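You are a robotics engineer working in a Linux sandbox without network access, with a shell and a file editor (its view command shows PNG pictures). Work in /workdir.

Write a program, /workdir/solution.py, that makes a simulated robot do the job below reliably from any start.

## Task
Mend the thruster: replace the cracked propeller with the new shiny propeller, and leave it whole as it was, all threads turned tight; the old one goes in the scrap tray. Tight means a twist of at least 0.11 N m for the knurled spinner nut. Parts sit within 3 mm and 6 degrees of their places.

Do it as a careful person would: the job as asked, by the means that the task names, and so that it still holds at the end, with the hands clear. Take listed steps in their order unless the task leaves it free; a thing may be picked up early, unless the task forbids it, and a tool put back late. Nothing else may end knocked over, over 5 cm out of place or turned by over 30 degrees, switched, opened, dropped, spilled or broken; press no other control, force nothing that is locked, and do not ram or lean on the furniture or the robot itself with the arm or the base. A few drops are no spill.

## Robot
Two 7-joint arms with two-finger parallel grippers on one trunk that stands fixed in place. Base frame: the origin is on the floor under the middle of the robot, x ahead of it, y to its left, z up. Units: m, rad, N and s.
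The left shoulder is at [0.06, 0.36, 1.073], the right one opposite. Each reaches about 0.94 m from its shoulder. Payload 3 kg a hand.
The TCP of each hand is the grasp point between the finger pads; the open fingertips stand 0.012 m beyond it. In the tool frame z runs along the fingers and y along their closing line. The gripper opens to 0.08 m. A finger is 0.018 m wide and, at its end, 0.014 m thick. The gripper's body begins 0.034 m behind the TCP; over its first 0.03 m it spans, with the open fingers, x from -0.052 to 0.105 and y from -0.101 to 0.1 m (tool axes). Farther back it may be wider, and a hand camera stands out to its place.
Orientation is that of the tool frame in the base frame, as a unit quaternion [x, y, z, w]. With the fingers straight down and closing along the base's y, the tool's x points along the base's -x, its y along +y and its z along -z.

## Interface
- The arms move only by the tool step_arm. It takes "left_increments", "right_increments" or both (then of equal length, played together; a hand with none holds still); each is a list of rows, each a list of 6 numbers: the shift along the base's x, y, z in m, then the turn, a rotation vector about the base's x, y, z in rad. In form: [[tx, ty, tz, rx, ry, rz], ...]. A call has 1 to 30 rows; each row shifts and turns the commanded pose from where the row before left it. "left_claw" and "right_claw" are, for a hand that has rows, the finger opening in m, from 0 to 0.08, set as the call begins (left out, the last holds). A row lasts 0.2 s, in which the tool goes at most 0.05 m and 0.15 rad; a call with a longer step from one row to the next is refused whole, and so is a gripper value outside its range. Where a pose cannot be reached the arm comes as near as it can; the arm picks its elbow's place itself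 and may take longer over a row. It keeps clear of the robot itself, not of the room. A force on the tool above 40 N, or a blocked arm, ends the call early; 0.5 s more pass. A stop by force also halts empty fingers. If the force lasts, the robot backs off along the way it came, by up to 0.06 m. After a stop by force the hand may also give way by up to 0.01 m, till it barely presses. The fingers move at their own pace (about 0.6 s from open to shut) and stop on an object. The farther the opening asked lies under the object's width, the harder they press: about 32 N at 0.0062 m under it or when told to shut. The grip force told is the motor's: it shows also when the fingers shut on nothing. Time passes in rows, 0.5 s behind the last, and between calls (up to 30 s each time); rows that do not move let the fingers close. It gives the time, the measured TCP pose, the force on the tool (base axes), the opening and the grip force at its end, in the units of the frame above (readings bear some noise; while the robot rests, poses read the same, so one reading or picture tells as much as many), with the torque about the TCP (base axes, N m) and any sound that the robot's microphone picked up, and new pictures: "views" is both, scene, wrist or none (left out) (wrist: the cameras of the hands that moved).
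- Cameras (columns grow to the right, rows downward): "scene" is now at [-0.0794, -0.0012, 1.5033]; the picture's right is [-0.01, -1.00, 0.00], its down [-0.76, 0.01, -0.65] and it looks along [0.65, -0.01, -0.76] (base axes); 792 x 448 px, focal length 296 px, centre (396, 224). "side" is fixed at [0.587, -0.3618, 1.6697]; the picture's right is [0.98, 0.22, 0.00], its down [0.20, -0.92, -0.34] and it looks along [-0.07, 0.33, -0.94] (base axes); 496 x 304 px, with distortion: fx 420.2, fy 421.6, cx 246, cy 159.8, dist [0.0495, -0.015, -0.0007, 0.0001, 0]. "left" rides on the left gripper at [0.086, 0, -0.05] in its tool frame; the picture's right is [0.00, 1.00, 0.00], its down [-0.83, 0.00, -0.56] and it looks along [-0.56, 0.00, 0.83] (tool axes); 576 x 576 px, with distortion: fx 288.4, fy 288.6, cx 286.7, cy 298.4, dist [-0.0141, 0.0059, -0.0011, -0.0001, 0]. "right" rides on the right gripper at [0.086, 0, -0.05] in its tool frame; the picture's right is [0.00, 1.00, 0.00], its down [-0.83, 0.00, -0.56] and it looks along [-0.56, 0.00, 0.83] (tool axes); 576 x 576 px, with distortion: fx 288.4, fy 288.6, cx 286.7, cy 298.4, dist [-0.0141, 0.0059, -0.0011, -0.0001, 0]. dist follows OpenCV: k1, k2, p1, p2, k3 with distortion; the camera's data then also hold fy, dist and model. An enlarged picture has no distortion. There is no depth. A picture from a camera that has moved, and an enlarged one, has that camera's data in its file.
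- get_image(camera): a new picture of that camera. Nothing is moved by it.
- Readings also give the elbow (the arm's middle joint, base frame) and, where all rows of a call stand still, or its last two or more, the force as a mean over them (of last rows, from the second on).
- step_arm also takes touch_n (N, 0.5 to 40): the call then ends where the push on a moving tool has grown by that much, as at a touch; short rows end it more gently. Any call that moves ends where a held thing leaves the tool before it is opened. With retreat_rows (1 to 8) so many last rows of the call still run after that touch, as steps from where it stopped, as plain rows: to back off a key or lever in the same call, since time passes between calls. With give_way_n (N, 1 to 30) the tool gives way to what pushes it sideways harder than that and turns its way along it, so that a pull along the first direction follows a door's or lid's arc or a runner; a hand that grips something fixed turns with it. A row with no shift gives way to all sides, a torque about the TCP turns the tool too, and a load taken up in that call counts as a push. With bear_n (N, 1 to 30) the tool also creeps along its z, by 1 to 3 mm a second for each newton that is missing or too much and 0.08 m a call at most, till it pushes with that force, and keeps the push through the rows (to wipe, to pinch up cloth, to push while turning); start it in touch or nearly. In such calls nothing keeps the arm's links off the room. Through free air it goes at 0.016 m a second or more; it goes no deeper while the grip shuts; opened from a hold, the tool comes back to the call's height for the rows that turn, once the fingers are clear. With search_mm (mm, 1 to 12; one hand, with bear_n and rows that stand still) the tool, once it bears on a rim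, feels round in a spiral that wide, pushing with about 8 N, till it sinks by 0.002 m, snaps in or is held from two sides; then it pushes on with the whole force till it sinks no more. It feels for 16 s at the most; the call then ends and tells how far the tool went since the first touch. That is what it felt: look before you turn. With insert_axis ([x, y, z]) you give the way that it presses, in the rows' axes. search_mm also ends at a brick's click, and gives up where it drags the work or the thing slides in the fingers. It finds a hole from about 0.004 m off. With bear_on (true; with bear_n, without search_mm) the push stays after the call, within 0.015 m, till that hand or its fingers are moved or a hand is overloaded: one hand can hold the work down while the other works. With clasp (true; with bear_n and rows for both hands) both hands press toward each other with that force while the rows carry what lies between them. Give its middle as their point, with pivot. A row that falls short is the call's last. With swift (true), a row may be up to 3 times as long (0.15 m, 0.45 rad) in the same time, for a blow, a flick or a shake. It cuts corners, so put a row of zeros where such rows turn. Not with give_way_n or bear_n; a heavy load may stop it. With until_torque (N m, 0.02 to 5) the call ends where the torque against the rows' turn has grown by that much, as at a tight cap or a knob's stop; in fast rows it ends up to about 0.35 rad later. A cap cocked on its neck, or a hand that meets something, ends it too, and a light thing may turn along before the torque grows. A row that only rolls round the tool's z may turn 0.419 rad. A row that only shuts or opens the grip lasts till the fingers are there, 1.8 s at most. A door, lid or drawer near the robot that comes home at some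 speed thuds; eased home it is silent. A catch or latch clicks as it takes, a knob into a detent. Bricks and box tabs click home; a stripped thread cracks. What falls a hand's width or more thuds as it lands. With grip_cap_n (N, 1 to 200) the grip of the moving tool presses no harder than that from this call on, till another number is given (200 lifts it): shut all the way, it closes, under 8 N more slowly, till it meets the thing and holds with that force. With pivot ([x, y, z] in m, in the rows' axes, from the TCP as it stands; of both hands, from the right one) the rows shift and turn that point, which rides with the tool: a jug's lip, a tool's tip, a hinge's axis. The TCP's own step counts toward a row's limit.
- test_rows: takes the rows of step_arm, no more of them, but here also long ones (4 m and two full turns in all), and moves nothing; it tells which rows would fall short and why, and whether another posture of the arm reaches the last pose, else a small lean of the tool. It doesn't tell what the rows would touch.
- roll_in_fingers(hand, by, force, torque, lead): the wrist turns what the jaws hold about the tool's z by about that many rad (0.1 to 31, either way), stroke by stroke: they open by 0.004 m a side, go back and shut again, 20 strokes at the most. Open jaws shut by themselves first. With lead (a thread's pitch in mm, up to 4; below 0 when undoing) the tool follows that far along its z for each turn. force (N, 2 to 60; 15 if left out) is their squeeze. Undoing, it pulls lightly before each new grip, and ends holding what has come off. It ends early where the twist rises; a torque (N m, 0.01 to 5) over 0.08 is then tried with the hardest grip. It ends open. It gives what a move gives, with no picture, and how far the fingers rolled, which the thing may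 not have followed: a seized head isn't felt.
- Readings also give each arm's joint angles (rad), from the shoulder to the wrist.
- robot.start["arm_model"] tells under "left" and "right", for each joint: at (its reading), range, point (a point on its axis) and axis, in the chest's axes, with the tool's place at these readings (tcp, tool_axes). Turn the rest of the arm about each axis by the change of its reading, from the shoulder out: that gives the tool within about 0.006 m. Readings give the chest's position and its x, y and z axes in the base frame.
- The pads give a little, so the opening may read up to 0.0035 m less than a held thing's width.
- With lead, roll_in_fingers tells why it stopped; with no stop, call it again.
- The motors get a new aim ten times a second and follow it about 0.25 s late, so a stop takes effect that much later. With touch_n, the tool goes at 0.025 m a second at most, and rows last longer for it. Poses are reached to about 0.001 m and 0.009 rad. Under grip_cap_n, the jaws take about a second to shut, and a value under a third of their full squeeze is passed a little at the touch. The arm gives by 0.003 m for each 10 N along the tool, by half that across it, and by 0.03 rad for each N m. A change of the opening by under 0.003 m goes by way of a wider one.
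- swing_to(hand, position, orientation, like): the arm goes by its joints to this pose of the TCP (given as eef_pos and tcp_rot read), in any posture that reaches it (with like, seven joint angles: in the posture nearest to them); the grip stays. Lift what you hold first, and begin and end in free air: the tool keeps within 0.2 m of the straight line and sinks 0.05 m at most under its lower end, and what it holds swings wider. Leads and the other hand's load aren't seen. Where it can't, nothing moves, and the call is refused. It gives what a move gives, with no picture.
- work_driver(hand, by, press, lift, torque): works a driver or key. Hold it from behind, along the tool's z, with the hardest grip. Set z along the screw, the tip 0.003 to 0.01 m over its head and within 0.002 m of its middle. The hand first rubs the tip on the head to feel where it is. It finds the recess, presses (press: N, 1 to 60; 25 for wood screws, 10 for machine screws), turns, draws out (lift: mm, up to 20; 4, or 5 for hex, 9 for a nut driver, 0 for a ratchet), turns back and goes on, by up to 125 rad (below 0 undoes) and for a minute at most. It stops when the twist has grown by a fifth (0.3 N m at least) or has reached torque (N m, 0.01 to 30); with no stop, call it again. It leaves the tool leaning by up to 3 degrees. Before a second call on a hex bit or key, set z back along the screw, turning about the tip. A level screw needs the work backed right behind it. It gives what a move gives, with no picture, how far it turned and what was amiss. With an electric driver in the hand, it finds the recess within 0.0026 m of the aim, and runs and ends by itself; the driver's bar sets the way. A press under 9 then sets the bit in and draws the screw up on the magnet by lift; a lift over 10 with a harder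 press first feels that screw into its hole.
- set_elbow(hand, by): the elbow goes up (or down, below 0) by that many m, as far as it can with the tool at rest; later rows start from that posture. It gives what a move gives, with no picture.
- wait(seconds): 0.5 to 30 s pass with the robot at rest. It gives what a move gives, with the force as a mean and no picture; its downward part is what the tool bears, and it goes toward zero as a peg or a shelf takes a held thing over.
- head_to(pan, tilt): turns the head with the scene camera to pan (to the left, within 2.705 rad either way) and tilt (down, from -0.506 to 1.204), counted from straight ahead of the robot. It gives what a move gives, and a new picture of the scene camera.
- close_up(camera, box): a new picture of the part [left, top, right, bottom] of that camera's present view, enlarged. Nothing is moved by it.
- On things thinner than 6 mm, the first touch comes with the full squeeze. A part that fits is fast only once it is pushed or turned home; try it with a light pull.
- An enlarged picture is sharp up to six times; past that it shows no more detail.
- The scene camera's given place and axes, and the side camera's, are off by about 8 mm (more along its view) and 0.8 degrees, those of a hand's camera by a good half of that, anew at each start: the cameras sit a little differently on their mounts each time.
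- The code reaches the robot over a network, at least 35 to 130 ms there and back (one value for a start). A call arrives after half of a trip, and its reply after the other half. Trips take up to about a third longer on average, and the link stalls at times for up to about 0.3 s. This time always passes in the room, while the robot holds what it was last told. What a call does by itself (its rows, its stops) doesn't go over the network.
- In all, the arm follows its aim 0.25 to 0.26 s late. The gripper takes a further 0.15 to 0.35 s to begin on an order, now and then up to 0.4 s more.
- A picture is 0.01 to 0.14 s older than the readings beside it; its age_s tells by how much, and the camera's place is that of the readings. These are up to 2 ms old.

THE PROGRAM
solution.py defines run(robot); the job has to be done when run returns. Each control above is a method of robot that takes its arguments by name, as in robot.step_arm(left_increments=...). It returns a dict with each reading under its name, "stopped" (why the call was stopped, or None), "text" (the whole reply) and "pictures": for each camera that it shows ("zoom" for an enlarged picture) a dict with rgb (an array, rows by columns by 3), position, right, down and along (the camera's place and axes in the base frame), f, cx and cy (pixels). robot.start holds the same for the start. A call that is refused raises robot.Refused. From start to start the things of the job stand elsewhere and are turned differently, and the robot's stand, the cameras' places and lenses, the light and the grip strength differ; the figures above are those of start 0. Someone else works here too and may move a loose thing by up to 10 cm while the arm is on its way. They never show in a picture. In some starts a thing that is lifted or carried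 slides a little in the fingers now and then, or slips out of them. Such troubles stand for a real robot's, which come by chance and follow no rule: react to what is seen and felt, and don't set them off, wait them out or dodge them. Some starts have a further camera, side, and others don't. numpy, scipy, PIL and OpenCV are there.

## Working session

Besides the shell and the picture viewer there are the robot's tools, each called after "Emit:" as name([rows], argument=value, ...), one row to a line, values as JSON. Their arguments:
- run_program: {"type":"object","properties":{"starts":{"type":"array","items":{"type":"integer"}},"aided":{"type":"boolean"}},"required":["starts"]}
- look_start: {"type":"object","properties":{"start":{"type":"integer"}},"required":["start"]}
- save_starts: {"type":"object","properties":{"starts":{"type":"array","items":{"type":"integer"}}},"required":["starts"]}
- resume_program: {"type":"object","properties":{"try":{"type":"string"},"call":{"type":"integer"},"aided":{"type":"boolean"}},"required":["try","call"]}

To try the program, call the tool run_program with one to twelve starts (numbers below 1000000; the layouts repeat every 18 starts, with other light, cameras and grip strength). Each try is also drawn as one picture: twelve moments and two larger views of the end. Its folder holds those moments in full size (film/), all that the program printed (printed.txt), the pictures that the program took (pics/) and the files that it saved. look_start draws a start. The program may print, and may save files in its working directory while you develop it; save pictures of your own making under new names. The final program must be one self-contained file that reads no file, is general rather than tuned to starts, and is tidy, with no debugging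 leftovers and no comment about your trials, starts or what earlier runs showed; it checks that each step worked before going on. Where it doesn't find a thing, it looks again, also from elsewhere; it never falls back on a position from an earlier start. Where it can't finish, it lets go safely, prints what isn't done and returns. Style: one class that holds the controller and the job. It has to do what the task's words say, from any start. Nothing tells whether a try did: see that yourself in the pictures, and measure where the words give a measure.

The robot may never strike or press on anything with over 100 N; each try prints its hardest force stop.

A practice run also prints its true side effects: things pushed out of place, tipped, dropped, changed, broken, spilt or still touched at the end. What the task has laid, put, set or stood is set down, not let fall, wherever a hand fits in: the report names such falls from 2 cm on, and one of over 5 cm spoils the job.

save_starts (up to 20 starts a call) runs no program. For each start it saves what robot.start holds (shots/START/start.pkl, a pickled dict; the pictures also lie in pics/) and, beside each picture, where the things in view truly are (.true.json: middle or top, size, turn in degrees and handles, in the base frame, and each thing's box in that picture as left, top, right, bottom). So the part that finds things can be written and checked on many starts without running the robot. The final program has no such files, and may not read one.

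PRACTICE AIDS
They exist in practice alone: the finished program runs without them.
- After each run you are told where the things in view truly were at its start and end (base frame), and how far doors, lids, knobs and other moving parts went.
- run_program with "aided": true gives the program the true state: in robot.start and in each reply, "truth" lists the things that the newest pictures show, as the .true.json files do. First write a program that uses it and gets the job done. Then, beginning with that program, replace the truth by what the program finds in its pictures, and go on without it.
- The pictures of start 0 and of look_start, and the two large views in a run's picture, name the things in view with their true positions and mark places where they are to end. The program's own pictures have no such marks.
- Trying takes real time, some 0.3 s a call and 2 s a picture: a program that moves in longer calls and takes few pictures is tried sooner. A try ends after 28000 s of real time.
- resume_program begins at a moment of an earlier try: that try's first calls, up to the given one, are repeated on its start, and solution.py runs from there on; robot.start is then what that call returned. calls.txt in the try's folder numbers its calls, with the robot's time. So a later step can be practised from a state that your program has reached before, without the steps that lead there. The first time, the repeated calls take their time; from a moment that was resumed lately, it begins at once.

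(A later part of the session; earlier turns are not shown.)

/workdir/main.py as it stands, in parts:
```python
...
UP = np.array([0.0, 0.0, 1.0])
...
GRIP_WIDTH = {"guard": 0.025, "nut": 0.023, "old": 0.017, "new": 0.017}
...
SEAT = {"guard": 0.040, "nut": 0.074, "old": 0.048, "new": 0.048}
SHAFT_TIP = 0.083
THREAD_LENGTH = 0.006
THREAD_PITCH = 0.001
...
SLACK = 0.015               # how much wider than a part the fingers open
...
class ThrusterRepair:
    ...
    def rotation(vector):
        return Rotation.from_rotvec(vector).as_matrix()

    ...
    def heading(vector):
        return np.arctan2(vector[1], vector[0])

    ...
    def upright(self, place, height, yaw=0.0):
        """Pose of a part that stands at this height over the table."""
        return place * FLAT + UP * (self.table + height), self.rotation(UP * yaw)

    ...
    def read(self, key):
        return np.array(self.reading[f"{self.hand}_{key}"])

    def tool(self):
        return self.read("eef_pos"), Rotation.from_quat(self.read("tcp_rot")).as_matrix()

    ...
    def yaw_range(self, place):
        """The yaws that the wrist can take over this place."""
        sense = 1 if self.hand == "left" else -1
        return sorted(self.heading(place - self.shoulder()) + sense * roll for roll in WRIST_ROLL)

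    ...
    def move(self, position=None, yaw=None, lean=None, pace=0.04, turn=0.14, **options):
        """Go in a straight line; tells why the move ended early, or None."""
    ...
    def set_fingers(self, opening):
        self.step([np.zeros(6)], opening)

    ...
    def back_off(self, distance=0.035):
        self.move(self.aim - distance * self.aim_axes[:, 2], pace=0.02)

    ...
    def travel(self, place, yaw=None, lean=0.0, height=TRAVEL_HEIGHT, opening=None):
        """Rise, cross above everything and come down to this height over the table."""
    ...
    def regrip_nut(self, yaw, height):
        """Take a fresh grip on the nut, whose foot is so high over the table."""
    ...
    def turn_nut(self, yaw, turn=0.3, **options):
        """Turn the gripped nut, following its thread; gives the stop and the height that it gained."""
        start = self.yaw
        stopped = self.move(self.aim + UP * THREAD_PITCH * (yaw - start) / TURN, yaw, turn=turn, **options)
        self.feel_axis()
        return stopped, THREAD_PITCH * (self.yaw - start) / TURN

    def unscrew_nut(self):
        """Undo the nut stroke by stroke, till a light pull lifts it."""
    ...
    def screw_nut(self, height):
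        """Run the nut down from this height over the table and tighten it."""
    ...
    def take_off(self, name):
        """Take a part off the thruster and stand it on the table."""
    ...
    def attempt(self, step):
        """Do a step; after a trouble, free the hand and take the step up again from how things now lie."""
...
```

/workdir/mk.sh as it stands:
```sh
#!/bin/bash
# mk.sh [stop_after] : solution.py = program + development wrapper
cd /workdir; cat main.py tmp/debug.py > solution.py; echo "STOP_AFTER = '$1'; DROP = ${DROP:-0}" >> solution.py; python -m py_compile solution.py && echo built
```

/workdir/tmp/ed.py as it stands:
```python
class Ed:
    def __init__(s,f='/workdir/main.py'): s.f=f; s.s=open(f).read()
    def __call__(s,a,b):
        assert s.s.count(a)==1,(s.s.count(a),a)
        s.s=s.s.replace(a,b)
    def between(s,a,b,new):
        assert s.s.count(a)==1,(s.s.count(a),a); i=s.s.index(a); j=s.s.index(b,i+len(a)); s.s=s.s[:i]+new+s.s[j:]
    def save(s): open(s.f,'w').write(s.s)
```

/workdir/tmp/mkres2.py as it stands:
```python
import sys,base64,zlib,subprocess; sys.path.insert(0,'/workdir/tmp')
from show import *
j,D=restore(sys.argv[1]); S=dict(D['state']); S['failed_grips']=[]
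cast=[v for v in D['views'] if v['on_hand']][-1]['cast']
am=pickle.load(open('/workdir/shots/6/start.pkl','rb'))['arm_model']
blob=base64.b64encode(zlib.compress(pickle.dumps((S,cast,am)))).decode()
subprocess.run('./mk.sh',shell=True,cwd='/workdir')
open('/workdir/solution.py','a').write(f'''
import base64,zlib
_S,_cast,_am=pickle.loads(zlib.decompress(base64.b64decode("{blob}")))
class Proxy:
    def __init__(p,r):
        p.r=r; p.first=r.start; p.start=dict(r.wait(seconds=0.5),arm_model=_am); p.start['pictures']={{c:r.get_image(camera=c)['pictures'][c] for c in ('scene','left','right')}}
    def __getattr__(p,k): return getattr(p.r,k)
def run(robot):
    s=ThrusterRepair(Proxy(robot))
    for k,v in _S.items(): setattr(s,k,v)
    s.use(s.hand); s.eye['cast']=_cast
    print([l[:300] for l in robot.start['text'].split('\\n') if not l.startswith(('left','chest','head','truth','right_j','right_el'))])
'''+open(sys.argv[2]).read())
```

Emit:
resume_program(try="036_start2014", call=241, aided=true)

```text
start 2014: the program ran to its end; ended at 357 s after 45 calls; force stops 0; side effects: th nut is still touched; picture: runs/041_start2014/film.png
truly, at the start (base frame, m): shiny propeller middle [0.756, -0.181, 0.753], turned -25.0 degrees; knurled spinner nut middle [0.707, 0.0, 0.825], turned -45.0 degrees; duct guard middle [0.707, 0.0, 0.823], turned -45.0 degrees; cracked propeller middle [0.711, -0.004, 0.801], turned -45.0 degrees; scrap tray top [0.529, 0.023, 0.744], turned -55.0 degrees; thruster leaflet middle [0.81, 0.145, 0.873], turned -47.0 degrees; scrap tray middle [0.529, 0.023, 0.752], turned -55.0 degrees
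truly, at the end (base frame, m): shiny propeller middle [0.711, -0.004, 0.801], turned -46.0 degrees; knurled spinner nut middle [0.707, 0.0, 0.831], turned -165.0 degrees; duct guard middle [0.635, -0.114, 0.782], turned -45.0 degrees; cracked propeller middle [0.535, 0.017, 0.757], turned -47.0 degrees; scrap tray top [0.529, 0.023, 0.744], turned -55.0 degrees; thruster leaflet middle [0.81, 0.145, 0.873], turned -47.0 degrees; scrap tray middle [0.529, 0.023, 0.752], turned -55.0 degrees
['3.08 times; it has an f, cx and cy of its own']
```

```bash
cd /workdir; ls runs | tail -1; grep -v " m1 " runs/$(ls runs | tail -1)/log.txt | cut -c1-190
```

```text
041_start2014
 323.3 ([0.707, 0.0, 0.831], -164.0, 0) [0.7072 0.0002 0.8363] [-0.704  0.71   0.002  0.   ] 0.7404999999999999 [0.70704149 0.00020062 0.        ]
 324.4 FIT nut [0] 0.84 [0.7077 0.0004 0.8208] tilt 2 yaw -0 err [0.7 0.1 0.8] dyaw -0 ttilt 0
 324.4 FIT nut [0] 0.83 [0.7077 0.0004 0.8209] tilt 2 yaw -0 err [0.7 0.1 0.9] dyaw 0 ttilt 0
 325.6  m3 [0.7061 0.0001 0.8445] y90 F [0 0 0] M 0.02 w 0.0217   
 326.4 ([0.706, 0.0, 0.839], -164.0, 0) [0.7061 0.0002 0.8444]
 328.9 down 0 [0.7061 0.0002 0.8444] [-0.5  0.7  0.5] ([0.706, 0.0, 0.839], -164.0, 0)
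 331.5 down 1 [0.7061 0.0001 0.8431] [0.6 0.  0.4] ([0.706, 0.0, 0.838], -164.0, 0)
 334.1 down 2 [0.707  0.0002 0.8418] [ 0.3 -0.1  0.1] ([0.707, 0.0, 0.837], -164.0, 0)
 336.6 down 3 [0.7073 0.0007 0.8405] [ 0.3 -0.9  0.3] ([0.707, 0.001, 0.835], -164.0, 0)
 339.3 down 4 [0.7074 0.0009 0.8396] [-1.1  0.8  0.3] ([0.707, 0.001, 0.834], -164.0, 0)
 341.9 down 5 [0.7074 0.0005 0.8382] [-0.9 -1.  -0.7] ([0.707, 0.001, 0.833], -164.0, 0)
 344.5 down 6 [0.7072 0.0007 0.8372] [ 0.   0.6 -0.3] ([0.707, 0.001, 0.832], -164.0, 0)
 347.0 down 7 [0.7073 0.0004 0.8366] [ 0.  -2.   1.8] ([0.707, 0.0, 0.831], -165.0, 0)
 349.6 down 8 [0.7073 0.0004 0.8366] [-0.9 -0.8  3.6] ([0.707, 0.0, 0.831], -165.0, 0)
 352.2 down 9 [0.7073 0.0004 0.8366] [-1.7 -1.7  4.6] ([0.707, 0.0, 0.831], -165.0, 0)
 354.7 down 10 [0.7073 0.0004 0.8366] [-0.9 -1.7  6. ] ([0.707, 0.0, 0.831], -165.0, 0)
 357.3 down 11 [0.7073 0.0005 0.8366] [-2.1 -2.1  7. ] ([0.707, 0.0, 0.831], -165.0, 0)
```

```bash
cd /workdir; python - <<'EOF'
import glob,re,numpy as np
out={}
for f in sorted(glob.glob('runs/0[23][0-9]_*/log.txt')):
    L=open(f).read().split('\n'); table=None; step=''
    for i,l in enumerate(L):
        m=re.search(r'STEP (\S+) table ([\d.]+)',l)
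        if m: step=m[1]; table=float(m[2])
        if ' GRIP ' in l and i>1 and ' FIT ' in L[i-1] and ' FIT ' in L[i-2] and L[i-1].split()[0]==L[i-2].split()[0]:
            c=[]
            for k in (1,2):
                m=re.search(r'FIT (\w+) \[\d+\] ([\d.]+) \[(.*?)\] tilt (\d+).*err \[(.*?)\]',L[i-k])
                if m: c.append((float(m[2]),m[1],float(m[3].split()[2]),int(m[4]),float(m[5].split()[2])))
            if c:
                s,n,z,t,e=max(c)
                if t<6 and s>0.6: out.setdefault(n,[]).append(e-1000*(table-0.74))
        if step=='refit_nut' and ' FIT nut' in l and ' FIT nut' in L[i+1] and 'touch_n' in L[i-1]:
            m=re.search(r'FIT (\w+) \[\d+\] ([\d.]+) \[(.*?)\]',l); z=float(m[3].split()[2])-table
            if 0.07<z<0.09: out.setdefault('nut seated z',[]).append(1000*z); out.setdefault('score',[]).append(float(m[2]))
for n,v in out.items(): print(n,len(v),np.round(np.percentile(v,[0,2,16,50,84,98,100]),2))
EOF
```

```text
nut seated z 51 [80.  80.1 80.3 80.5 80.8 82.8 83. ]
score 51 [0.71 0.79 0.82 0.88 0.94 0.99 1.  ]
new 104 [-1.1 -0.7 -0.4  0.1  0.6  1.2  1.5]
old 48 [-0.8  -0.71 -0.5   0.1   0.7   1.53  2.  ]
nut 110 [-0.9  -0.7  -0.2   0.4   0.9   1.56  2.9 ]
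guard 132 [-1.4  -1.08 -0.7   0.    0.5   1.08  1.7 ]
```

```bash
cd /workdir; python - <<'EOF'
import glob,re,numpy as np
for f in sorted(glob.glob('runs/0[23][0-9]_*/log.txt')):
    L=open(f).read().split('\n'); table=None; step=''
    for i,l in enumerate(L):
        m=re.search(r'STEP (\S+) table ([\d.]+)',l)
        if m: step=m[1]; table=float(m[2])
        if step=='refit_nut' and ' FIT nut' in l and ' FIT nut' in L[i+1] and ('touch_n' in L[i-1] or 'search' in L[i-1]):
            m=re.search(r'FIT (\w+) \[\d+\] ([\d.]+) \[(.*?)\]',l); z=float(m[3].split()[2])-table
            if 0.0811<z<0.09 or 'search' in L[i-1]: print(f,table); print('\n'.join(x[:150] for x in L[i-1:i+3]))
EOF
```

```text
runs/020_start14/log.txt 0.7404999999999999
 299.4  m3 [0.6717 0.0355 0.834 ] y80 F [2 1 0] M -0.01 w 0.022 {'bear_n': 8, 'search_mm': 4} it sank and bears again, or is held from two sid ['the r
 300.4 FIT nut [30] 0.97 [0.6721 0.0361 0.8214] tilt 2 yaw 0 err [0.  0.6 1.4] dyaw -0 ttilt 0
 300.4 FIT nut [30] 0.97 [0.6721 0.036  0.8214] tilt 2 yaw 0 err [0.  0.6 1.4] dyaw 0 ttilt 0
 301.9  m1 [0.6717 0.0354 0.834 ] y80 F [0 0 0] M 0.02 w 0.0375   
runs/020_start22/log.txt 0.7403
 298.6  m4 [ 0.6719 -0.0348  0.8333] y70 F [3 0 0] M 0.03 w 0.0221 {'touch_n': 5} the force on the tool changed by as much as was  
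 299.7 FIT nut [30] 0.88 [ 0.6723 -0.035   0.8217] tilt 6 yaw 0 err [-0.1 -1.1  1.7] dyaw 0 ttilt 0
 299.7 FIT nut [30] 0.88 [ 0.6723 -0.035   0.8217] tilt 6 yaw 0 err [-0.1 -1.1  1.7] dyaw 0 ttilt 0
 301.0  m1 [ 0.6707 -0.0347  0.8335] y70 F [ 0 -1 -1] M -0.01 w 0.0383   
runs/022_start31/log.txt 0.7403
 534.1  m4 [0.6363 0.0003 0.8339] y60 F [0 0 0] M 0.0 w 0.0217 {'touch_n': 5} the force on the tool changed by as much as was  
 535.2 FIT nut [78] 0.89 [ 0.6368 -0.0001  0.8215] tilt 0 yaw -0 err [ 0.7 -0.1  1.5] dyaw 0 ttilt 0
 535.2 FIT nut [78] 0.89 [0.6369 0.0001 0.8216] tilt 2 yaw -0 err [ 0.7 -0.2  1.6] dyaw -0 ttilt 0
 536.4  m1 [ 0.6377 -0.0006  0.8341] y60 F [0 0 0] M 0.0 w 0.0383   
runs/024_start39/log.txt 0.7404
 349.5  m3 [0.6361 0.0005 0.8341] y-70 F [0 0 0] M 0.0 w 0.0219 {'bear_n': 8, 'search_mm': 4} it sank and bears again, or is held from two sid ['the l
 350.6 FIT nut [44] 0.83 [ 0.6373 -0.0002  0.8209] tilt 2 yaw 0 err [1.1 0.2 0.9] dyaw -0 ttilt 0
 350.6 FIT nut [44] 0.83 [ 0.6373 -0.0002  0.8209] tilt 2 yaw 0 err [1.1 0.2 0.9] dyaw -0 ttilt 0
 351.7  m1 [0.6361 0.0005 0.8341] y-70 F [ 0 -1  0] M 0.03 w 0.038   
runs/024_start45/log.txt 0.7403
 358.9  m4 [0.551  0.4509 0.8362] y-80 F [-1 -1  0] M 0.03 w 0.0222 {'touch_n': 5} the force on the tool changed by as much as was  
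 360.0 FIT nut [48] 0.99 [0.5511 0.4497 0.8231] tilt 1 yaw 20 err [ 0.  -0.   0.1] dyaw 0 ttilt 1
 360.0 FIT nut [48] 0.99 [0.5511 0.4497 0.8231] tilt 1 yaw 20 err [ 0.  -0.   0.1] dyaw -0 ttilt 1
 361.2  m1 [0.5501 0.4503 0.8363] y-80 F [0 0 0] M -0.03 w 0.0382   
runs/027_start46/log.txt 0.7403
 312.0  m3 [0.6368 0.0008 0.8339] y60 F [-1 -1  1] M -0.05 w 0.0219 {'bear_n': 8, 'search_mm': 4} it sank and bears again, or is held from two sid ['t
 313.1 FIT nut [37] 0.93 [0.6366 0.0014 0.8209] tilt 1 yaw -1 err [0.5 1.2 0.8] dyaw 0 ttilt 0
 313.1 FIT nut [37] 0.93 [0.6366 0.0013 0.8209] tilt 1 yaw -1 err [0.5 1.2 0.9] dyaw 0 ttilt 0
 314.4  m1 [0.6368 0.0007 0.8339] y60 F [0 0 0] M 0.01 w 0.0378   
runs/027_start48/log.txt 0.7404999999999999
 310.3  m3 [0.6366 0.0006 0.8366] y79 F [1 1 1] M -0.01 w 0.0212 {'bear_n': 8, 'search_mm': 4} it sank and bears again, or is held from two sid ['the 
 311.4 FIT nut [38] 0.83 [0.6363 0.0007 0.8207] tilt 2 yaw -1 err [0.2 0.4 0.7] dyaw -0 ttilt 0
 311.4 FIT nut [38] 0.83 [0.6363 0.0007 0.8208] tilt 2 yaw -1 err [0.2 0.2 0.8] dyaw 0 ttilt 0
 311.4 GRIP nut [ 0.2  0.  14. ] [ 0. -0. -1.]
runs/027_start48/log.txt 0.7404999999999999
 326.9  m3 [0.6363 0.0002 0.8378] y79 F [1 2 1] M 0.0 w 0.0208 {'bear_n': 8, 'search_mm': 4} it sank and bears again, or is held from two sid ['the ri
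 327.9 FIT nut [40] 0.82 [0.6362 0.0003 0.8212] tilt 2 yaw -1 err [ 0.1 -0.1  1.2] dyaw 0 ttilt 0
 327.9 FIT nut [40] 0.82 [0.6362 0.0003 0.8213] tilt 2 yaw -1 err [ 0.1 -0.2  1.3] dyaw -0 ttilt 0
 327.9 GRIP nut [ 0.2 -0.  14. ] [ 0.  0. -1.]
runs/027_start48/log.txt 0.7404999999999999
 341.5  m3 [ 0.636  -0.0003  0.8407] y49 F [1 2 0] M 0.04 w 0.0207 {'bear_n': 8, 'search_mm': 4} it sank and bears again, or is held from two sid ['th
 342.5 FIT nut [42] 0.91 [ 0.6362 -0.0002  0.8215] tilt 2 yaw -31 err [-0.2 -0.5  1.5] dyaw 0 ttilt 0
 342.5 FIT nut [42] 0.91 [ 0.6362 -0.0002  0.8216] tilt 3 yaw -31 err [-0.2 -0.6  1.6] dyaw -0 ttilt 0
 343.8  m1 [ 0.636  -0.0003  0.8407] y49 F [0 0 1] M 0.0 w 0.0375   
runs/028_start47/log.txt 0.7404999999999999
 347.5  m4 [0.6365 0.0002 0.8353] y70 F [-2 -1 -1] M 0.01 w 0.0223 {'touch_n': 5} the force on the tool changed by as much as was  
 348.5 FIT nut [37] 0.97 [0.6372 0.0007 0.8235] tilt 2 yaw -0 err [0.1 0.4 1.5] dyaw 0 ttilt 1
 348.5 FIT nut [37] 0.97 [0.6372 0.0008 0.8235] tilt 2 yaw -0 err [0.1 0.4 1.5] dyaw -0 ttilt 1
 348.5 GRIP nut [ 0.1 -0.  12.9] [ 0.  0. -1.]
runs/028_start47/log.txt 0.7404999999999999
 365.6  m3 [0.6364 0.0003 0.8332] y70 F [0 0 0] M 0.0 w 0.0218 {'bear_n': 8, 'search_mm': 4} it sank and bears again, or is held from two sid ['the ri
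 366.7 FIT nut [39] 0.86 [0.6362 0.0004 0.821 ] tilt 1 yaw 0 err [0.2 0.1 1. ] dyaw 0 ttilt 0
 366.7 FIT nut [39] 0.86 [0.6362 0.0004 0.821 ] tilt 2 yaw 0 err [0.2 0.1 1. ] dyaw -0 ttilt 0
 367.9  m1 [0.6364 0.0003 0.8332] y70 F [1 0 1] M -0.01 w 0.0384   
runs/033_start60/log.txt 0.7404
 415.0  m4 [0.6365 0.001  0.8338] y-270 F [-2  2 -6] M 0.01 w 0.0221 {'touch_n': 5} the force on the tool changed by as much as was  
 416.1 FIT nut [55] 0.94 [0.6371 0.001  0.823 ] tilt 1 yaw -0 err [1.1 0.8 3. ] dyaw 0 ttilt 0
 416.1 FIT nut [55] 0.94 [0.6371 0.001  0.823 ] tilt 1 yaw -0 err [1.1 0.8 3. ] dyaw -0 ttilt 0
 416.1 GRIP nut [-0.3  0.  13.2] [ 0. -0. -1.]
```

```bash
cd /workdir; cat > tmp/e2.py <<'EOF'
import sys; sys.path.insert(0,'/workdir/tmp')
from ed import Ed
e=Ed()
e('''                seen = position, axes @ self.rotation(UP * self.heading(change[:, 0]))
''','''                sunk = max(0.0, position[2] - seen[0][2])
                seen = position - UP * sunk, axes @ self.rotation(UP * self.heading(change[:, 0]))
''')
e('''        """Look how the held part sits now, since it may have slid."""''',
  '''        """Look how the held part sits now, since it may have slid; of a small change only a sinking counts."""''')
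e.between('''    def unscrew_nut(self):''','''    def screw_nut(self, height):''','''    def unscrew_nut(self):
        """Undo the nut stroke by stroke till it lifts; it leaves its thread only under a light pull."""
        low, high = self.yaw_range(self.axis)
        height = max(SEAT["nut"], self.poses["nut"][0][2] - self.table)
        self.travel(self.axis, opening=GRIP_WIDTH["nut"] + SLACK)
        for stroke in range(16):
            self.regrip_nut(low + 0.1 * (stroke % 2), height)
            near_end = height > SEAT["nut"] + THREAD_LENGTH / 2
            if near_end:
                self.move(self.aim + UP * 0.0015)
            _, gained = self.turn_nut(high)
            height = min(height + gained, SEAT["nut"] + THREAD_LENGTH)
            if near_end:
                rest = self.aim
                if not self.move(rest + UP * 0.012, pace=0.0025, touch_n=5):
                    return
                self.move(rest)
        raise RuntimeError("the nut does not come off")

''')
e.save()
EOF
python tmp/e2.py; cat > tmp/body4.py <<'EOF'
    s.poses['nut']=s.upright(s.axis,0.08); s.poses['old']=s.upright(s.axis,SEAT['old']); s.poses['new']=s.upright(np.array([0.713,-0.246,0]),0); s.poses['guard']=s.upright(np.array([0.546,-0.083,0]),0)
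    s.set_fingers(0.038); s.back_off()
    print(s.attempt(lambda: s.take_off('nut')))
EOF
python tmp/mkres2.py 037_start2018 tmp/body4.py
```

```text
built
```

Emit:
resume_program(try="036_start2018", call=119, aided=true)

```text
start 2018: the program ran to its end; ended at 224 s after 35 calls; force stops 0; side effects: none; picture: runs/042_start2018/film.png
truly, at the start (base frame, m): shiny propeller middle [0.713, -0.246, 0.753], turned 89.0 degrees; knurled spinner nut middle [0.672, -0.035, 0.825], turned -45.0 degrees; duct guard middle [0.672, -0.035, 0.823], turned -45.0 degrees; cracked propeller middle [0.676, -0.039, 0.801], turned -45.0 degrees; scrap tray top [0.525, 0.059, 0.744], turned -53.0 degrees; scrap tray middle [0.525, 0.059, 0.752], turned -53.0 degrees; thruster leaflet middle [0.803, 0.078, 0.873], turned -46.0 degrees
truly, at the end (base frame, m): shiny propeller middle [0.713, -0.246, 0.753], turned 89.0 degrees; knurled spinner nut middle [0.69, -0.166, 0.751], turned 117.0 degrees; duct guard middle [0.545, -0.083, 0.782], turned -45.0 degrees; cracked propeller middle [0.676, -0.039, 0.801], turned -45.0 degrees; scrap tray top [0.525, 0.059, 0.744], turned -53.0 degrees; thruster leaflet middle [0.803, 0.078, 0.873], turned -46.0 degrees; scrap tray middle [0.525, 0.059, 0.752], turned -53.0 degrees
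['time: 175.4', 'right_eef_pos: [0.6727, -0.0346, 0.8375]', 'right_tcp_rot: [0.962, 0.271, 0.0, 0.002]', 'right_contact_force: [-2.8, 2.1, 8.3]', 'right_moment: [-0.12, 0.04, -0.04]', 'right_gripper_width: 0.0211', 'right_grasp_force: 30.6', "right joints allow a turn about the tool's z of: [5.76, -0.873]"]
True
```

```bash
cd /workdir; ls runs | tail -1; tail -n +8 runs/$(ls runs | tail -1)/log.txt | cut -c1-150
```

```text
042_start2018
 187.6  m13 [ 0.6706 -0.0363  0.8305] y-65 F [1 0 0] M -0.03 w 0.0382   
 188.3  m1 [ 0.6719 -0.035   0.8332] y-63 F [ 0 -1  0] M 0.0 w 0.0382   
 189.1  m1 [ 0.6719 -0.0349  0.8331] y-64 F [0 1 0] M 0.01 w 0.0382   
 189.9  m1 [ 0.6718 -0.0353  0.8343] y-64 F [0 0 0] M 0.01 w 0.0382   
 191.0  m1 [ 0.6717 -0.0352  0.8342] y-64 F [0 0 0] M 0.03 w 0.0221   
 191.0 AXIS [ 0.6717 -0.0351] h 0.0800 [0.672, -0.035, 0.831] -42.0
 191.8  m1 [ 0.6717 -0.0352  0.8342] y-64 F [-1  0 -1] M 0.05 w 0.0221   
 195.8  m17 [ 0.6727 -0.0346  0.8392] y-148 F [0 0 5] M -0.05 w 0.0208   
 197.1  m5 [ 0.6728 -0.0347  0.8393] y-148 F [ 0  0 -1] M -0.01 w 0.0208 {'touch_n': 5} the force on the tool changed by as much as was  
 197.9  m1 [ 0.6724 -0.0348  0.8392] y-148 F [2 1 4] M 0.02 w 0.0208   
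 199.5  m1 [ 0.6725 -0.0349  0.8393] y-149 F [0 0 0] M 0.02 w 0.0381   
 202.6  m12 [ 0.6711 -0.0355  0.8339] y-58 F [ 0  0 -1] M 0.01 w 0.0381   
 203.4  m1 [ 0.6712 -0.036   0.8336] y-58 F [1 0 0] M 0.03 w 0.0381   
 204.2  m1 [ 0.6714 -0.035   0.8337] y-58 F [0 0 0] M 0.0 w 0.0381   
 205.3  m1 [ 0.6714 -0.0351  0.8336] y-58 F [0 0 0] M -0.02 w 0.0218   
 205.3 AXIS [ 0.6716 -0.0352] h 0.0800 [0.671, -0.035, 0.831] -42.0
 206.1  m1 [ 0.6715 -0.035   0.8351] y-58 F [0 0 0] M 0.01 w 0.0218   
 209.8  m16 [ 0.6718 -0.0351  0.8357] y-149 F [ 0  1 -1] M 0.0 w 0.0218   
 211.4  m5 [ 0.6717 -0.0347  0.8481] y-149 F [1 0 0] M -0.04 w 0.0218 {'touch_n': 5}  
 211.4 SPOT nut [ 0.69  -0.167  0.   ]
 214.9  m14 [ 0.6898 -0.1666  0.851 ] y-259 F [ 0  0 -1] M -0.02 w 0.0218   
 215.9 FIT nut [0] 1.00 [ 0.6899 -0.1662  0.8384] tilt 0 yaw 159 err [-0.1  0.8  0.4] dyaw -0 ttilt 1
 215.9 FIT nut [0] 1.00 [ 0.6899 -0.1662  0.8384] tilt 0 yaw 159 err [-0.1  0.8  0.4] dyaw -0 ttilt 1
 215.9 GRIP nut [-0.3  0.  13.2] [ 0.01 -0.   -1.  ]
 217.0  m1 [ 0.6898 -0.1665  0.8511] y-259 F [0 0 0] M 0.01 w 0.0218   
 221.9  m25 [ 0.6911 -0.1664  0.7533] y-259 F [-1  1 -1] M -0.02 w 0.0218 {'touch_n': 3} the force on the tool changed by as much as was  
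 223.0  m1 [ 0.6903 -0.1664  0.7532] y-259 F [0 0 0] M -0.03 w 0.0371   
 224.0  m2 [ 0.6892 -0.1672  0.7886] y-259 F [ 0  0 -1] M -0.02 w 0.0371   
```

```bash
cd /workdir; cat > tmp/e3.py <<'EOF'
import sys; sys.path.insert(0,'/workdir/tmp')
from ed import Ed
e=Ed()
e.between('''    def unscrew_nut(self):''','''    def screw_nut(self, height):''','''    def pull_nut(self):
        """Put a light pull on the gripped nut and leave it on; tells whether that lifted it off the shaft."""
        start = self.tool()[0][2]
        for _ in range(10):
            self.move(self.aim + UP * 0.0008)
            if self.read("contact_force")[2] < -LIGHT_PULL:
                break
        return self.tool()[0][2] > start + SHAFT_TIP - SEAT["nut"] - THREAD_LENGTH

    def unscrew_nut(self):
        """Undo the nut stroke by stroke; the last ones go under a pull, which takes it out of its thread."""
        low, high = self.yaw_range(self.axis)
        height = max(SEAT["nut"], self.poses["nut"][0][2] - self.table)
        self.travel(self.axis, opening=GRIP_WIDTH["nut"] + SLACK)
        for stroke in range(16):
            self.regrip_nut(low + 0.1 * (stroke % 2), height)
            near_end = height > SEAT["nut"] + THREAD_LENGTH - 1.5 * THREAD_PITCH
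            if near_end and self.pull_nut():
                return
            _, gained = self.turn_nut(high)
            height = min(height + gained, SEAT["nut"] + THREAD_LENGTH)
            if near_end and self.pull_nut():
                return
        raise RuntimeError("the nut does not come off")

''')
e('''FIRM_TWIST = 0.19 ''','''LIGHT_PULL = 3.0
FIRM_TWIST = 0.19 ''')
e.save()
EOF
python tmp/e3.py; python tmp/mkres2.py 037_start2018 tmp/body4.py
```

```text
built
```

Emit:
resume_program(try="036_start2018", call=119, aided=true)

```text
start 2018: the program ran to its end; ended at 214 s after 34 calls; force stops 0; side effects: none; picture: runs/043_start2018/film.png
truly, at the start (base frame, m): shiny propeller middle [0.713, -0.246, 0.753], turned 89.0 degrees; knurled spinner nut middle [0.672, -0.035, 0.825], turned -45.0 degrees; duct guard middle [0.672, -0.035, 0.823], turned -45.0 degrees; cracked propeller middle [0.676, -0.039, 0.801], turned -45.0 degrees; scrap tray top [0.525, 0.059, 0.744], turned -53.0 degrees; scrap tray middle [0.525, 0.059, 0.752], turned -53.0 degrees; thruster leaflet middle [0.803, 0.078, 0.873], turned -46.0 degrees
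truly, at the end (base frame, m): shiny propeller middle [0.713, -0.246, 0.753], turned 89.0 degrees; knurled spinner nut middle [0.69, -0.166, 0.751], turned 67.0 degrees; duct guard middle [0.545, -0.083, 0.782], turned -45.0 degrees; cracked propeller middle [0.676, -0.039, 0.801], turned -45.0 degrees; scrap tray top [0.525, 0.059, 0.744], turned -53.0 degrees; thruster leaflet middle [0.803, 0.078, 0.873], turned -46.0 degrees; scrap tray middle [0.525, 0.059, 0.752], turned -53.0 degrees
['time: 175.4', 'right_eef_pos: [0.6727, -0.0346, 0.8375]', 'right_tcp_rot: [0.962, 0.271, 0.0, 0.002]', 'right_contact_force: [-2.8, 2.1, 8.3]', 'right_moment: [-0.12, 0.04, -0.04]', 'right_gripper_width: 0.0211', 'right_grasp_force: 30.6', "right joints allow a turn about the tool's z of: [5.76, -0.873]"]
True
```

```bash
cd /workdir; ls runs | tail -1; tail -n +11 runs/$(ls runs | tail -1)/log.txt | cut -c1-130
```

```text
043_start2018
 189.9  m1 [ 0.6718 -0.0353  0.8343] y-64 F [0 0 0] M 0.01 w 0.0382   
 191.0  m1 [ 0.6717 -0.0352  0.8342] y-64 F [0 0 0] M 0.03 w 0.0221   
 191.0 AXIS [ 0.6717 -0.0351] h 0.0800 [0.672, -0.035, 0.831] -42.0
 192.6  m1 [ 0.6717 -0.0352  0.8342] y-64 F [-1  0  0] M 0.03 w 0.0221   
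 194.1  m1 [ 0.6718 -0.0352  0.8352] y-64 F [1 1 0] M -0.02 w 0.0221   
 194.8  m1 [ 0.6719 -0.0351  0.8365] y-64 F [-1  0  0] M -0.01 w 0.0221   
 195.6  m1 [ 0.6719 -0.0352  0.8372] y-64 F [0 0 0] M 0.02 w 0.0221   
 196.3  m1 [ 0.6718 -0.0353  0.8381] y-64 F [0 0 0] M -0.03 w 0.0221   
 197.1  m1 [ 0.6718 -0.0353  0.838 ] y-64 F [-1  0  0] M -0.01 w 0.0221   
 197.9  m1 [ 0.6719 -0.0354  0.8392] y-64 F [ 1 -1  0] M 0.0 w 0.0221   
 198.6  m1 [ 0.6719 -0.0353  0.8403] y-64 F [0 0 0] M 0.02 w 0.0221   
 199.4  m1 [ 0.6719 -0.0354  0.8411] y-64 F [1 0 0] M -0.01 w 0.0221   
 200.2  m1 [ 0.6721 -0.0355  0.8418] y-64 F [ 0 -1  0] M 0.01 w 0.0221   
 200.2 SPOT nut [ 0.69  -0.167  0.   ]
 201.0  m1 [ 0.672  -0.0354  0.851 ] y-64 F [0 0 0] M -0.01 w 0.0221   
 204.5  m14 [ 0.6893 -0.1665  0.8507] y46 F [ 0 -1  0] M 0.04 w 0.0221   
 205.5 FIT nut [0] 1.00 [ 0.689  -0.1664  0.8377] tilt 0 yaw 110 err [-0.  -0.4  0.7] dyaw -0 ttilt 0
 205.5 FIT nut [0] 1.00 [ 0.6891 -0.1664  0.8377] tilt 0 yaw 110 err [-0.  -0.4  0.7] dyaw -0 ttilt 0
 205.5 GRIP nut [ 0.1  0.  13.8] [-0. -0. -1.]
 205.5 UPR(0s) guard [1] 0.00 [ 0.5778 -0.115   0.7404] tilt 0 yaw 0 err [ 32.8 -32.    0.9] dyaw -45 ttilt 0
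 206.7  m1 [ 0.6893 -0.1666  0.8506] y46 F [-1  0  0] M 0.02 w 0.0221   
 211.6  m25 [ 0.6901 -0.1665  0.7538] y46 F [-1  0  0] M 0.02 w 0.0221 {'touch_n': 3} the force on the tool changed by as much as 
 212.7  m1 [ 0.69   -0.1665  0.7537] y46 F [ 0 -1  0] M -0.02 w 0.0368   
 213.7  m2 [ 0.6902 -0.1668  0.7887] y46 F [0 0 0] M -0.01 w 0.0368   
```

```bash
cd /workdir; ./mk.sh
```

```text
built
```

Emit:
run_program(starts=[98,99,100,101,102,103,90,92], aided=true)

```text
start 98: the program ran to its end; ended at 509 s after 376 calls; force stops 0; side effects: none; picture: runs/044_start98/film.png
truly, at the start (base frame, m): shiny propeller middle [0.742, -0.184, 0.753], turned 114.0 degrees; knurled spinner nut middle [0.601, -0.035, 0.825], turned -45.0 degrees; duct guard middle [0.601, -0.035, 0.823], turned -45.0 degrees; cracked propeller middle [0.605, -0.039, 0.801], turned -45.0 degrees; scrap tray top [0.464, 0.023, 0.744], turned -51.0 degrees; thruster leaflet middle [0.726, 0.078, 0.873], turned -46.0 degrees; scrap tray middle [0.464, 0.023, 0.752], turned -51.0 degrees
truly, at the end (base frame, m): shiny propeller middle [0.603, -0.029, 0.801], turned 76.0 degrees; knurled spinner nut middle [0.601, -0.035, 0.825], turned -63.0 degrees; duct guard middle [0.601, -0.035, 0.823], turned -46.0 degrees; cracked propeller middle [0.469, 0.02, 0.757], turned -42.0 degrees; scrap tray top [0.464, 0.023, 0.744], turned -51.0 degrees; scrap tray middle [0.464, 0.023, 0.752], turned -51.0 degrees; thruster leaflet middle [0.726, 0.078, 0.873], turned -46.0 degrees
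Trouble: the new propeller slipped out of the fingers
The thruster is mended.

start 99: the program ran to its end; ended at 563 s after 412 calls; force stops 0; side effects: none; picture: runs/044_start99/film.png
truly, at the start (base frame, m): shiny propeller middle [0.705, 0.436, 0.753], turned -95.0 degrees; knurled spinner nut middle [0.55, 0.45, 0.825], turned 0.0 degrees; duct guard middle [0.55, 0.45, 0.823], turned 0.0 degrees; cracked propeller middle [0.556, 0.45, 0.801], turned 0.0 degrees; scrap tray top [0.395, 0.379, 0.744], turned 17.0 degrees; thruster leaflet middle [0.523, 0.62, 0.873], turned 2.0 degrees; scrap tray middle [0.395, 0.379, 0.752], turned 17.0 degrees
truly, at the end (base frame, m): shiny propeller middle [0.547, 0.445, 0.801], turned -121.0 degrees; knurled spinner nut middle [0.55, 0.45, 0.825], turned -100.0 degrees; duct guard middle [0.55, 0.45, 0.823], turned -1.0 degrees; cracked propeller middle [0.401, 0.379, 0.757], turned -5.0 degrees; scrap tray top [0.395, 0.379, 0.744], turned 17.0 degrees; scrap tray middle [0.395, 0.379, 0.752], turned 17.0 degrees; thruster leaflet middle [0.523, 0.62, 0.873], turned 2.0 degrees
Trouble: the cracked propeller slipped out of the fingers
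Trouble: the nut slipped out of the fingers
The thruster is mended.

start 100: the program ran to its end; ended at 509 s after 368 calls; force stops 0; side effects: none; picture: runs/044_start100/film.png
truly, at the start (base frame, m): shiny propeller middle [0.79, -0.147, 0.753], turned 0.0 degrees; knurled spinner nut middle [0.636, 0.0, 0.825], turned -45.0 degrees; duct guard middle [0.636, 0.0, 0.823], turned -45.0 degrees; cracked propeller middle [0.641, -0.004, 0.801], turned -45.0 degrees; scrap tray top [0.487, 0.065, 0.744], turned -55.0 degrees; scrap tray middle [0.487, 0.065, 0.752], turned -55.0 degrees; thruster leaflet middle [0.768, 0.114, 0.873], turned -45.0 degrees
truly, at the end (base frame, m): shiny propeller middle [0.638, 0.006, 0.801], turned 77.0 degrees; knurled spinner nut middle [0.636, 0.0, 0.825], turned -76.0 degrees; duct guard middle [0.636, 0.0, 0.823], turned -46.0 degrees; cracked propeller middle [0.49, 0.058, 0.757], turned -48.0 degrees; scrap tray top [0.488, 0.065, 0.744], turned -55.0 degrees; scrap tray middle [0.488, 0.065, 0.752], turned -55.0 degrees; thruster leaflet middle [0.768, 0.114, 0.873], turned -45.0 degrees
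The thruster is mended.

start 101: the program ran to its end; ended at 522 s after 386 calls; force stops 0; side effects: none; picture: runs/044_start101/film.png
truly, at the start (base frame, m): shiny propeller middle [0.557, -0.105, 0.753], turned 168.0 degrees; knurled spinner nut middle [0.636, 0.0, 0.825], turned -45.0 degrees; duct guard middle [0.636, 0.0, 0.823], turned -45.0 degrees; cracked propeller middle [0.641, -0.004, 0.801], turned -45.0 degrees; scrap tray top [0.477, 0.02, 0.744], turned -38.0 degrees; thruster leaflet middle [0.761, 0.121, 0.873], turned -45.0 degrees; scrap tray middle [0.477, 0.02, 0.752], turned -38.0 degrees
truly, at the end (base frame, m): shiny propeller middle [0.631, -0.002, 0.801], turned -165.0 degrees; knurled spinner nut middle [0.636, 0.0, 0.825], turned -159.0 degrees; duct guard middle [0.636, 0.0, 0.823], turned -44.0 degrees; cracked propeller middle [0.481, 0.017, 0.757], turned -34.0 degrees; scrap tray top [0.477, 0.02, 0.744], turned -38.0 degrees; scrap tray middle [0.477, 0.02, 0.752], turned -38.0 degrees; thruster leaflet middle [0.761, 0.121, 0.873], turned -45.0 degrees
Trouble: the nut slipped out of the fingers
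The thruster is mended.

start 102: the program ran to its end; ended at 526 s after 390 calls; force stops 0; side effects: none; picture: runs/044_start102/film.png
truly, at the start (base frame, m): shiny propeller middle [0.631, -0.134, 0.753], turned -126.0 degrees; knurled spinner nut middle [0.636, 0.0, 0.825], turned -45.0 degrees; duct guard middle [0.636, 0.0, 0.823], turned -45.0 degrees; cracked propeller middle [0.641, -0.004, 0.801], turned -45.0 degrees; scrap tray top [0.465, 0.065, 0.744], turned -30.0 degrees; scrap tray middle [0.465, 0.065, 0.752], turned -30.0 degrees; thruster leaflet middle [0.776, 0.1, 0.873], turned -47.0 degrees
truly, at the end (base frame, m): shiny propeller middle [0.631, -0.001, 0.801], turned -166.0 degrees; knurled spinner nut middle [0.636, 0.0, 0.825], turned -102.0 degrees; duct guard middle [0.636, 0.0, 0.823], turned -45.0 degrees; cracked propeller middle [0.469, 0.061, 0.757], turned -46.0 degrees; scrap tray top [0.466, 0.065, 0.744], turned -30.0 degrees; scrap tray middle [0.466, 0.065, 0.752], turned -30.0 degrees; thruster leaflet middle [0.776, 0.1, 0.873], turned -47.0 degrees
The thruster is mended.

start 103: the program ran to its end; ended at 514 s after 374 calls; force stops 0; side effects: none; picture: runs/044_start103/film.png
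truly, at the start (base frame, m): shiny propeller middle [0.586, -0.097, 0.753], turned 176.0 degrees; knurled spinner nut middle [0.636, 0.0, 0.825], turned -45.0 degrees; duct guard middle [0.636, 0.0, 0.823], turned -45.0 degrees; cracked propeller middle [0.641, -0.004, 0.801], turned -45.0 degrees; scrap tray top [0.493, 0.048, 0.744], turned -50.0 degrees; thruster leaflet middle [0.753, 0.126, 0.873], turned -45.0 degrees; scrap tray middle [0.493, 0.048, 0.752], turned -50.0 degrees
truly, at the end (base frame, m): shiny propeller middle [0.631, -0.001, 0.801], turned -165.0 degrees; knurled spinner nut middle [0.636, 0.0, 0.825], turned -161.0 degrees; duct guard middle [0.636, 0.0, 0.823], turned -45.0 degrees; cracked propeller middle [0.499, 0.044, 0.757], turned -34.0 degrees; scrap tray top [0.494, 0.048, 0.744], turned -50.0 degrees; scrap tray middle [0.494, 0.048, 0.752], turned -50.0 degrees; thruster leaflet middle [0.753, 0.126, 0.873], turned -45.0 degrees
The thruster is mended.

start 90: the program ran to its end; ended at 565 s after 411 calls; force stops 0; side effects: none; picture: runs/044_start90/film.png
truly, at the start (base frame, m): shiny propeller middle [0.722, -0.217, 0.753], turned 78.0 degrees; knurled spinner nut middle [0.636, 0.0, 0.825], turned -45.0 degrees; duct guard middle [0.636, 0.0, 0.823], turned -45.0 degrees; cracked propeller middle [0.641, -0.004, 0.801], turned -45.0 degrees; scrap tray top [0.462, 0.014, 0.744], turned -35.0 degrees; thruster leaflet middle [0.747, 0.131, 0.873], turned -43.0 degrees; scrap tray middle [0.462, 0.014, 0.752], turned -35.0 degrees
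truly, at the end (base frame, m): shiny propeller middle [0.638, 0.006, 0.801], turned 76.0 degrees; knurled spinner nut middle [0.636, 0.0, 0.825], turned -121.0 degrees; duct guard middle [0.636, 0.0, 0.823], turned -44.0 degrees; cracked propeller middle [0.465, 0.011, 0.757], turned -45.0 degrees; scrap tray top [0.462, 0.014, 0.744], turned -35.0 degrees; scrap tray middle [0.462, 0.014, 0.752], turned -35.0 degrees; thruster leaflet middle [0.747, 0.131, 0.873], turned -43.0 degrees
Trouble: the guard does not go onto its seat
The thruster is mended.

start 92: the program ran to its end; ended at 522 s after 401 calls; force stops 0; side effects: none; picture: runs/044_start92/film.png
truly, at the start (base frame, m): shiny propeller middle [0.713, -0.246, 0.753], turned 89.0 degrees; knurled spinner nut middle [0.672, -0.035, 0.825], turned -45.0 degrees; duct guard middle [0.672, -0.035, 0.823], turned -45.0 degrees; cracked propeller middle [0.676, -0.039, 0.801], turned -45.0 degrees; scrap tray top [0.525, 0.059, 0.744], turned -53.0 degrees; scrap tray middle [0.525, 0.059, 0.752], turned -53.0 degrees; thruster leaflet middle [0.803, 0.078, 0.873], turned -46.0 degrees
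truly, at the end (base frame, m): shiny propeller middle [0.673, -0.03, 0.801], turned 75.0 degrees; knurled spinner nut middle [0.672, -0.035, 0.825], turned -153.0 degrees; duct guard middle [0.672, -0.035, 0.823], turned -47.0 degrees; cracked propeller middle [0.528, 0.055, 0.757], turned -42.0 degrees; scrap tray top [0.525, 0.059, 0.744], turned -53.0 degrees; scrap tray middle [0.525, 0.059, 0.752], turned -53.0 degrees; thruster leaflet middle [0.803, 0.078, 0.873], turned -46.0 degrees
Trouble: the nut slipped out of the fingers
The thruster is mended.
```

```bash
cd /workdir; for s in 99 101 92; do echo "== $s"; grep -B13 "TROUBLE the nut" runs/044_start$s/log.txt | grep -v -E "FIT|UPR" | cut -c1-110; done; echo == 90; grep -B12 -A1 "TROUBLE" runs/044_start90/log.txt | cut -c1-140; grep -h TIGHT runs/044_*/log.txt; for d in runs/044_*; do grep -m1 -A8 "SPOT nut" $d/log.txt | grep -m1 "GRIP nut"; done
```

```text
== 99
 335.9 APPROACH nut tilt 0 yaw -100 lean 0 open 38 proper
 337.6  m2 [0.7563 0.3712 0.8906] y-100 F [0 0 0] M 0.0 w 0.0376   
 342.9  m22 [0.7554 0.3705 0.7832] y-100 F [0 0 0] M -0.03 w 0.0376 {'touch_n': 6}  
 346.6  m7 [0.7557 0.3698 0.7542] y-100 F [-1  0 -1] M 0.03 w 0.0376 {'touch_n': 6}  
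 349.0  m1 [0.7549 0.3708 0.7543] y-100 F [0 0 0] M -0.01 w 0.0376   
 349.8  m1 [0.7566 0.3696 0.754 ] y-100 F [0 0 0] M 0.02 w 0.0376   
 351.0  m1 [0.7566 0.3695 0.7539] y-100 F [ 1  0 -1] M -0.02 w 0.0223   
 351.0 GRIP nut [ 0.4  0.  13.6] [ 0. -0. -1.]
 353.0  m5 [0.7578 0.3701 0.8495] y-100 F [0 0 0] M -0.01 w 0.0  the held thing left the tool; the commanded p
 355.6 TROUBLE the nut slipped out of the fingers
== 101
 166.0  m1 [ 0.6357 -0.      0.8394] y-144 F [0 0 0] M -0.03 w 0.0217   
 166.8  m1 [0.6357 0.0002 0.8402] y-144 F [0 0 0] M -0.01 w 0.0217   
 167.6  m1 [0.6356 0.0001 0.8412] y-144 F [ 0  0 -1] M 0.02 w 0.0217   
 168.3  m1 [0.6356 0.     0.8411] y-144 F [0 0 1] M 0.04 w 0.0217   
 168.3 SPOT nut [ 0.765 -0.241  0.   ]
 169.2  m1 [ 0.6357 -0.0001  0.8516] y-144 F [ 0  0 -1] M -0.02 w 0.0217   
 172.8  m15 [ 0.764  -0.2416  0.8493] y-264 F [-1  0  0] M 0.03 w 0.0217   
 173.9 GRIP nut [-0.6 -0.  12.7] [-0.  0. -1.]
 175.1  m1 [ 0.7641 -0.2418  0.8491] y-264 F [0 0 1] M 0.01 w 0.0217   
 176.9  m25 [ 0.7644 -0.2411  0.826 ] y-264 F [0 0 0] M 0.03 w 0.0 {'touch_n': 3} the held thing left the tool
 179.5 TROUBLE the nut slipped out of the fingers
== 92
 167.5  m1 [ 0.6719 -0.0341  0.8385] y-149 F [ 0  0 -2] M 0.0 w 0.0217   
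 168.3  m1 [ 0.6714 -0.0353  0.8391] y-149 F [0 0 0] M 0.0 w 0.0217   
 169.0  m1 [ 0.6712 -0.035   0.8398] y-149 F [0 0 0] M -0.01 w 0.0217   
 169.8  m1 [ 0.6711 -0.0362  0.8409] y-149 F [0 0 0] M -0.03 w 0.0217   
 170.5  m1 [ 0.6712 -0.035   0.8409] y-149 F [0 1 0] M 0.02 w 0.0217   
 171.3  m1 [ 0.6713 -0.0351  0.8422] y-149 F [0 0 0] M 0.02 w 0.0217   
 172.0  m1 [ 0.6713 -0.035   0.8433] y-149 F [-1 -1 -1] M -0.02 w 0.0217   
 172.0 SPOT nut [ 0.74  -0.168  0.   ]
 172.8  m1 [ 0.6712 -0.0354  0.8503] y-149 F [ 0  1 -1] M 0.01 w 0.0217   
 176.2  m14 [ 0.7399 -0.1689  0.8516] y-259 F [0 0 0] M 0.0 w 0.0216   ['heard: thud']
 178.2  m1 [ 0.7402 -0.1692  0.8518] y-259 F [0 0 0] M 0.06 w 0.0002  the held thing left the tool; the comman
 180.7 TROUBLE the nut slipped out of the fingers
== 90
 476.2  m6 [ 0.6233 -0.1338  0.9323] y-250 F [-1 -1 -1] M 0.01 w 0.0245   
 478.4  m4 [ 0.6343 -0.005   0.9308] y-248 F [0 1 0] M 0.03 w 0.0245   
 479.5 FIT guard [44] 0.81 [ 0.634  -0.0048  0.8514] tilt 0 yaw 45 err [-0.1  0.4  0.9] dyaw -0 ttilt 0
 479.5 FIT guard [44] 0.82 [ 0.6339 -0.0047  0.8513] tilt 0 yaw 45 err [-0.1  0.4  0.8] dyaw -0 ttilt 0
 479.5 GRIP guard [-0.8 -0.  79.9] [ 0.  0. -1.]
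 481.4  m1 [ 0.6349 -0.003   0.9297] y-247 F [0 0 0] M -0.01 w 0.0245   
 482.2  m1 [ 0.636  -0.0007  0.9293] y-247 F [0 0 0] M 0.01 w 0.0245   
 483.1  m1 [ 0.6368 -0.0003  0.9301] y-247 F [ 0  0 -1] M -0.03 w 0.0245   
 487.6  m20 [0.6406 0.0025 0.8656] y-248 F [ 0 -1  1] M 0.01 w 0.0245 {'touch_n': 10} the force on the tool changed by as much as was  
 488.7 FIT guard [45] 0.65 [0.6401 0.0025 0.7862] tilt 0 yaw 46 err [0.1 0.7 0.7] dyaw -0 ttilt 1
 488.7 FIT guard [45] 0.63 [0.6401 0.0026 0.7862] tilt 0 yaw 46 err [0.2 0.7 0.7] dyaw -0 ttilt 1
 488.7 GRIP guard [-0.8  0.  79.9] [ 0. -0. -1.]
 488.7 TROUBLE the guard does not go onto its seat
 488.7 SPOT guard [ 0.652 -0.144  0.   ]
 443.2 TIGHT True 14 9 15 19 22 15 16 10 7 7 26 35 35 grip 34.4
 456.6 TIGHT True 14 9 10 7 5 4 5 11 28 31 28 grip 35.2
 460.4 TIGHT True 6 18 16 17 15 6 8 3 9 26 27 25 18 grip 35.1
 451.8 TIGHT True 10 12 16 21 11 8 6 3 13 27 28 27 grip 31.4
 448.8 TIGHT True 12 13 6 7 13 14 40 45 grip 44.3
 460.6 TIGHT True 6 9 15 13 8 22 22 22 22 grip 29.8
 451.3 TIGHT True 15 13 4 9 11 15 26 40 grip 38.5
 501.8 TIGHT True 9 15 15 14 39 33 grip 44.0
 179.1 GRIP nut [ 0.1 -0.  13.5] [-0.  0. -1.]
 173.9 GRIP nut [-0.6 -0.  12.7] [-0.  0. -1.]
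 174.0 GRIP nut [-1.  -0.  12.8] [ 0.  0. -1.]
 186.1 GRIP nut [ 0.2  0.  15. ] [-0. -0. -1.]
 181.0 GRIP nut [-0.   0.  13.4] [-0. -0. -1.]
 167.9 GRIP nut [ 0.2 -0.  13.1] [ 0.  0. -1.]
 173.7 GRIP nut [ 0.4 -0.  13. ] [-0.  0. -1.]
```

```bash
cd /workdir; cp main.py solution.py; cp main.py tmp/main_v045.py; python -m py_compile solution.py && echo ok; grep -n -E "open\(|pickle|truth" solution.py; sed -n 50,70p solution.py
```

```text
ok
    "tray": [(205, 245, 0.38, 0.07)],
}

# The thruster: heights over the table.
SEAT = {"guard": 0.040, "nut": 0.074, "old": 0.048, "new": 0.048}
SHAFT_TIP = 0.083
THREAD_LENGTH = 0.006
THREAD_PITCH = 0.001
LIGHT_PULL = 3.0
FIRM_TWIST = 0.19           # the twist aimed at
TIGHT_TWIST = 0.135         # enough where the pads slip before that; the job asks for 0.11 N m
TRAY_FLOOR = 0.004

SLACK = 0.015               # how much wider than a part the fingers open
CLEARANCE = 0.002           # the least room round the hand
STAND_OFF = 0.03            # where the last, straight stretch to a part begins
TRAVEL_HEIGHT = 0.15
SURVEY_HEIGHT = 0.38
MAP_CELL = 0.004
MAP_REACH = 0.42
GOOD_FIT = 0.6
```

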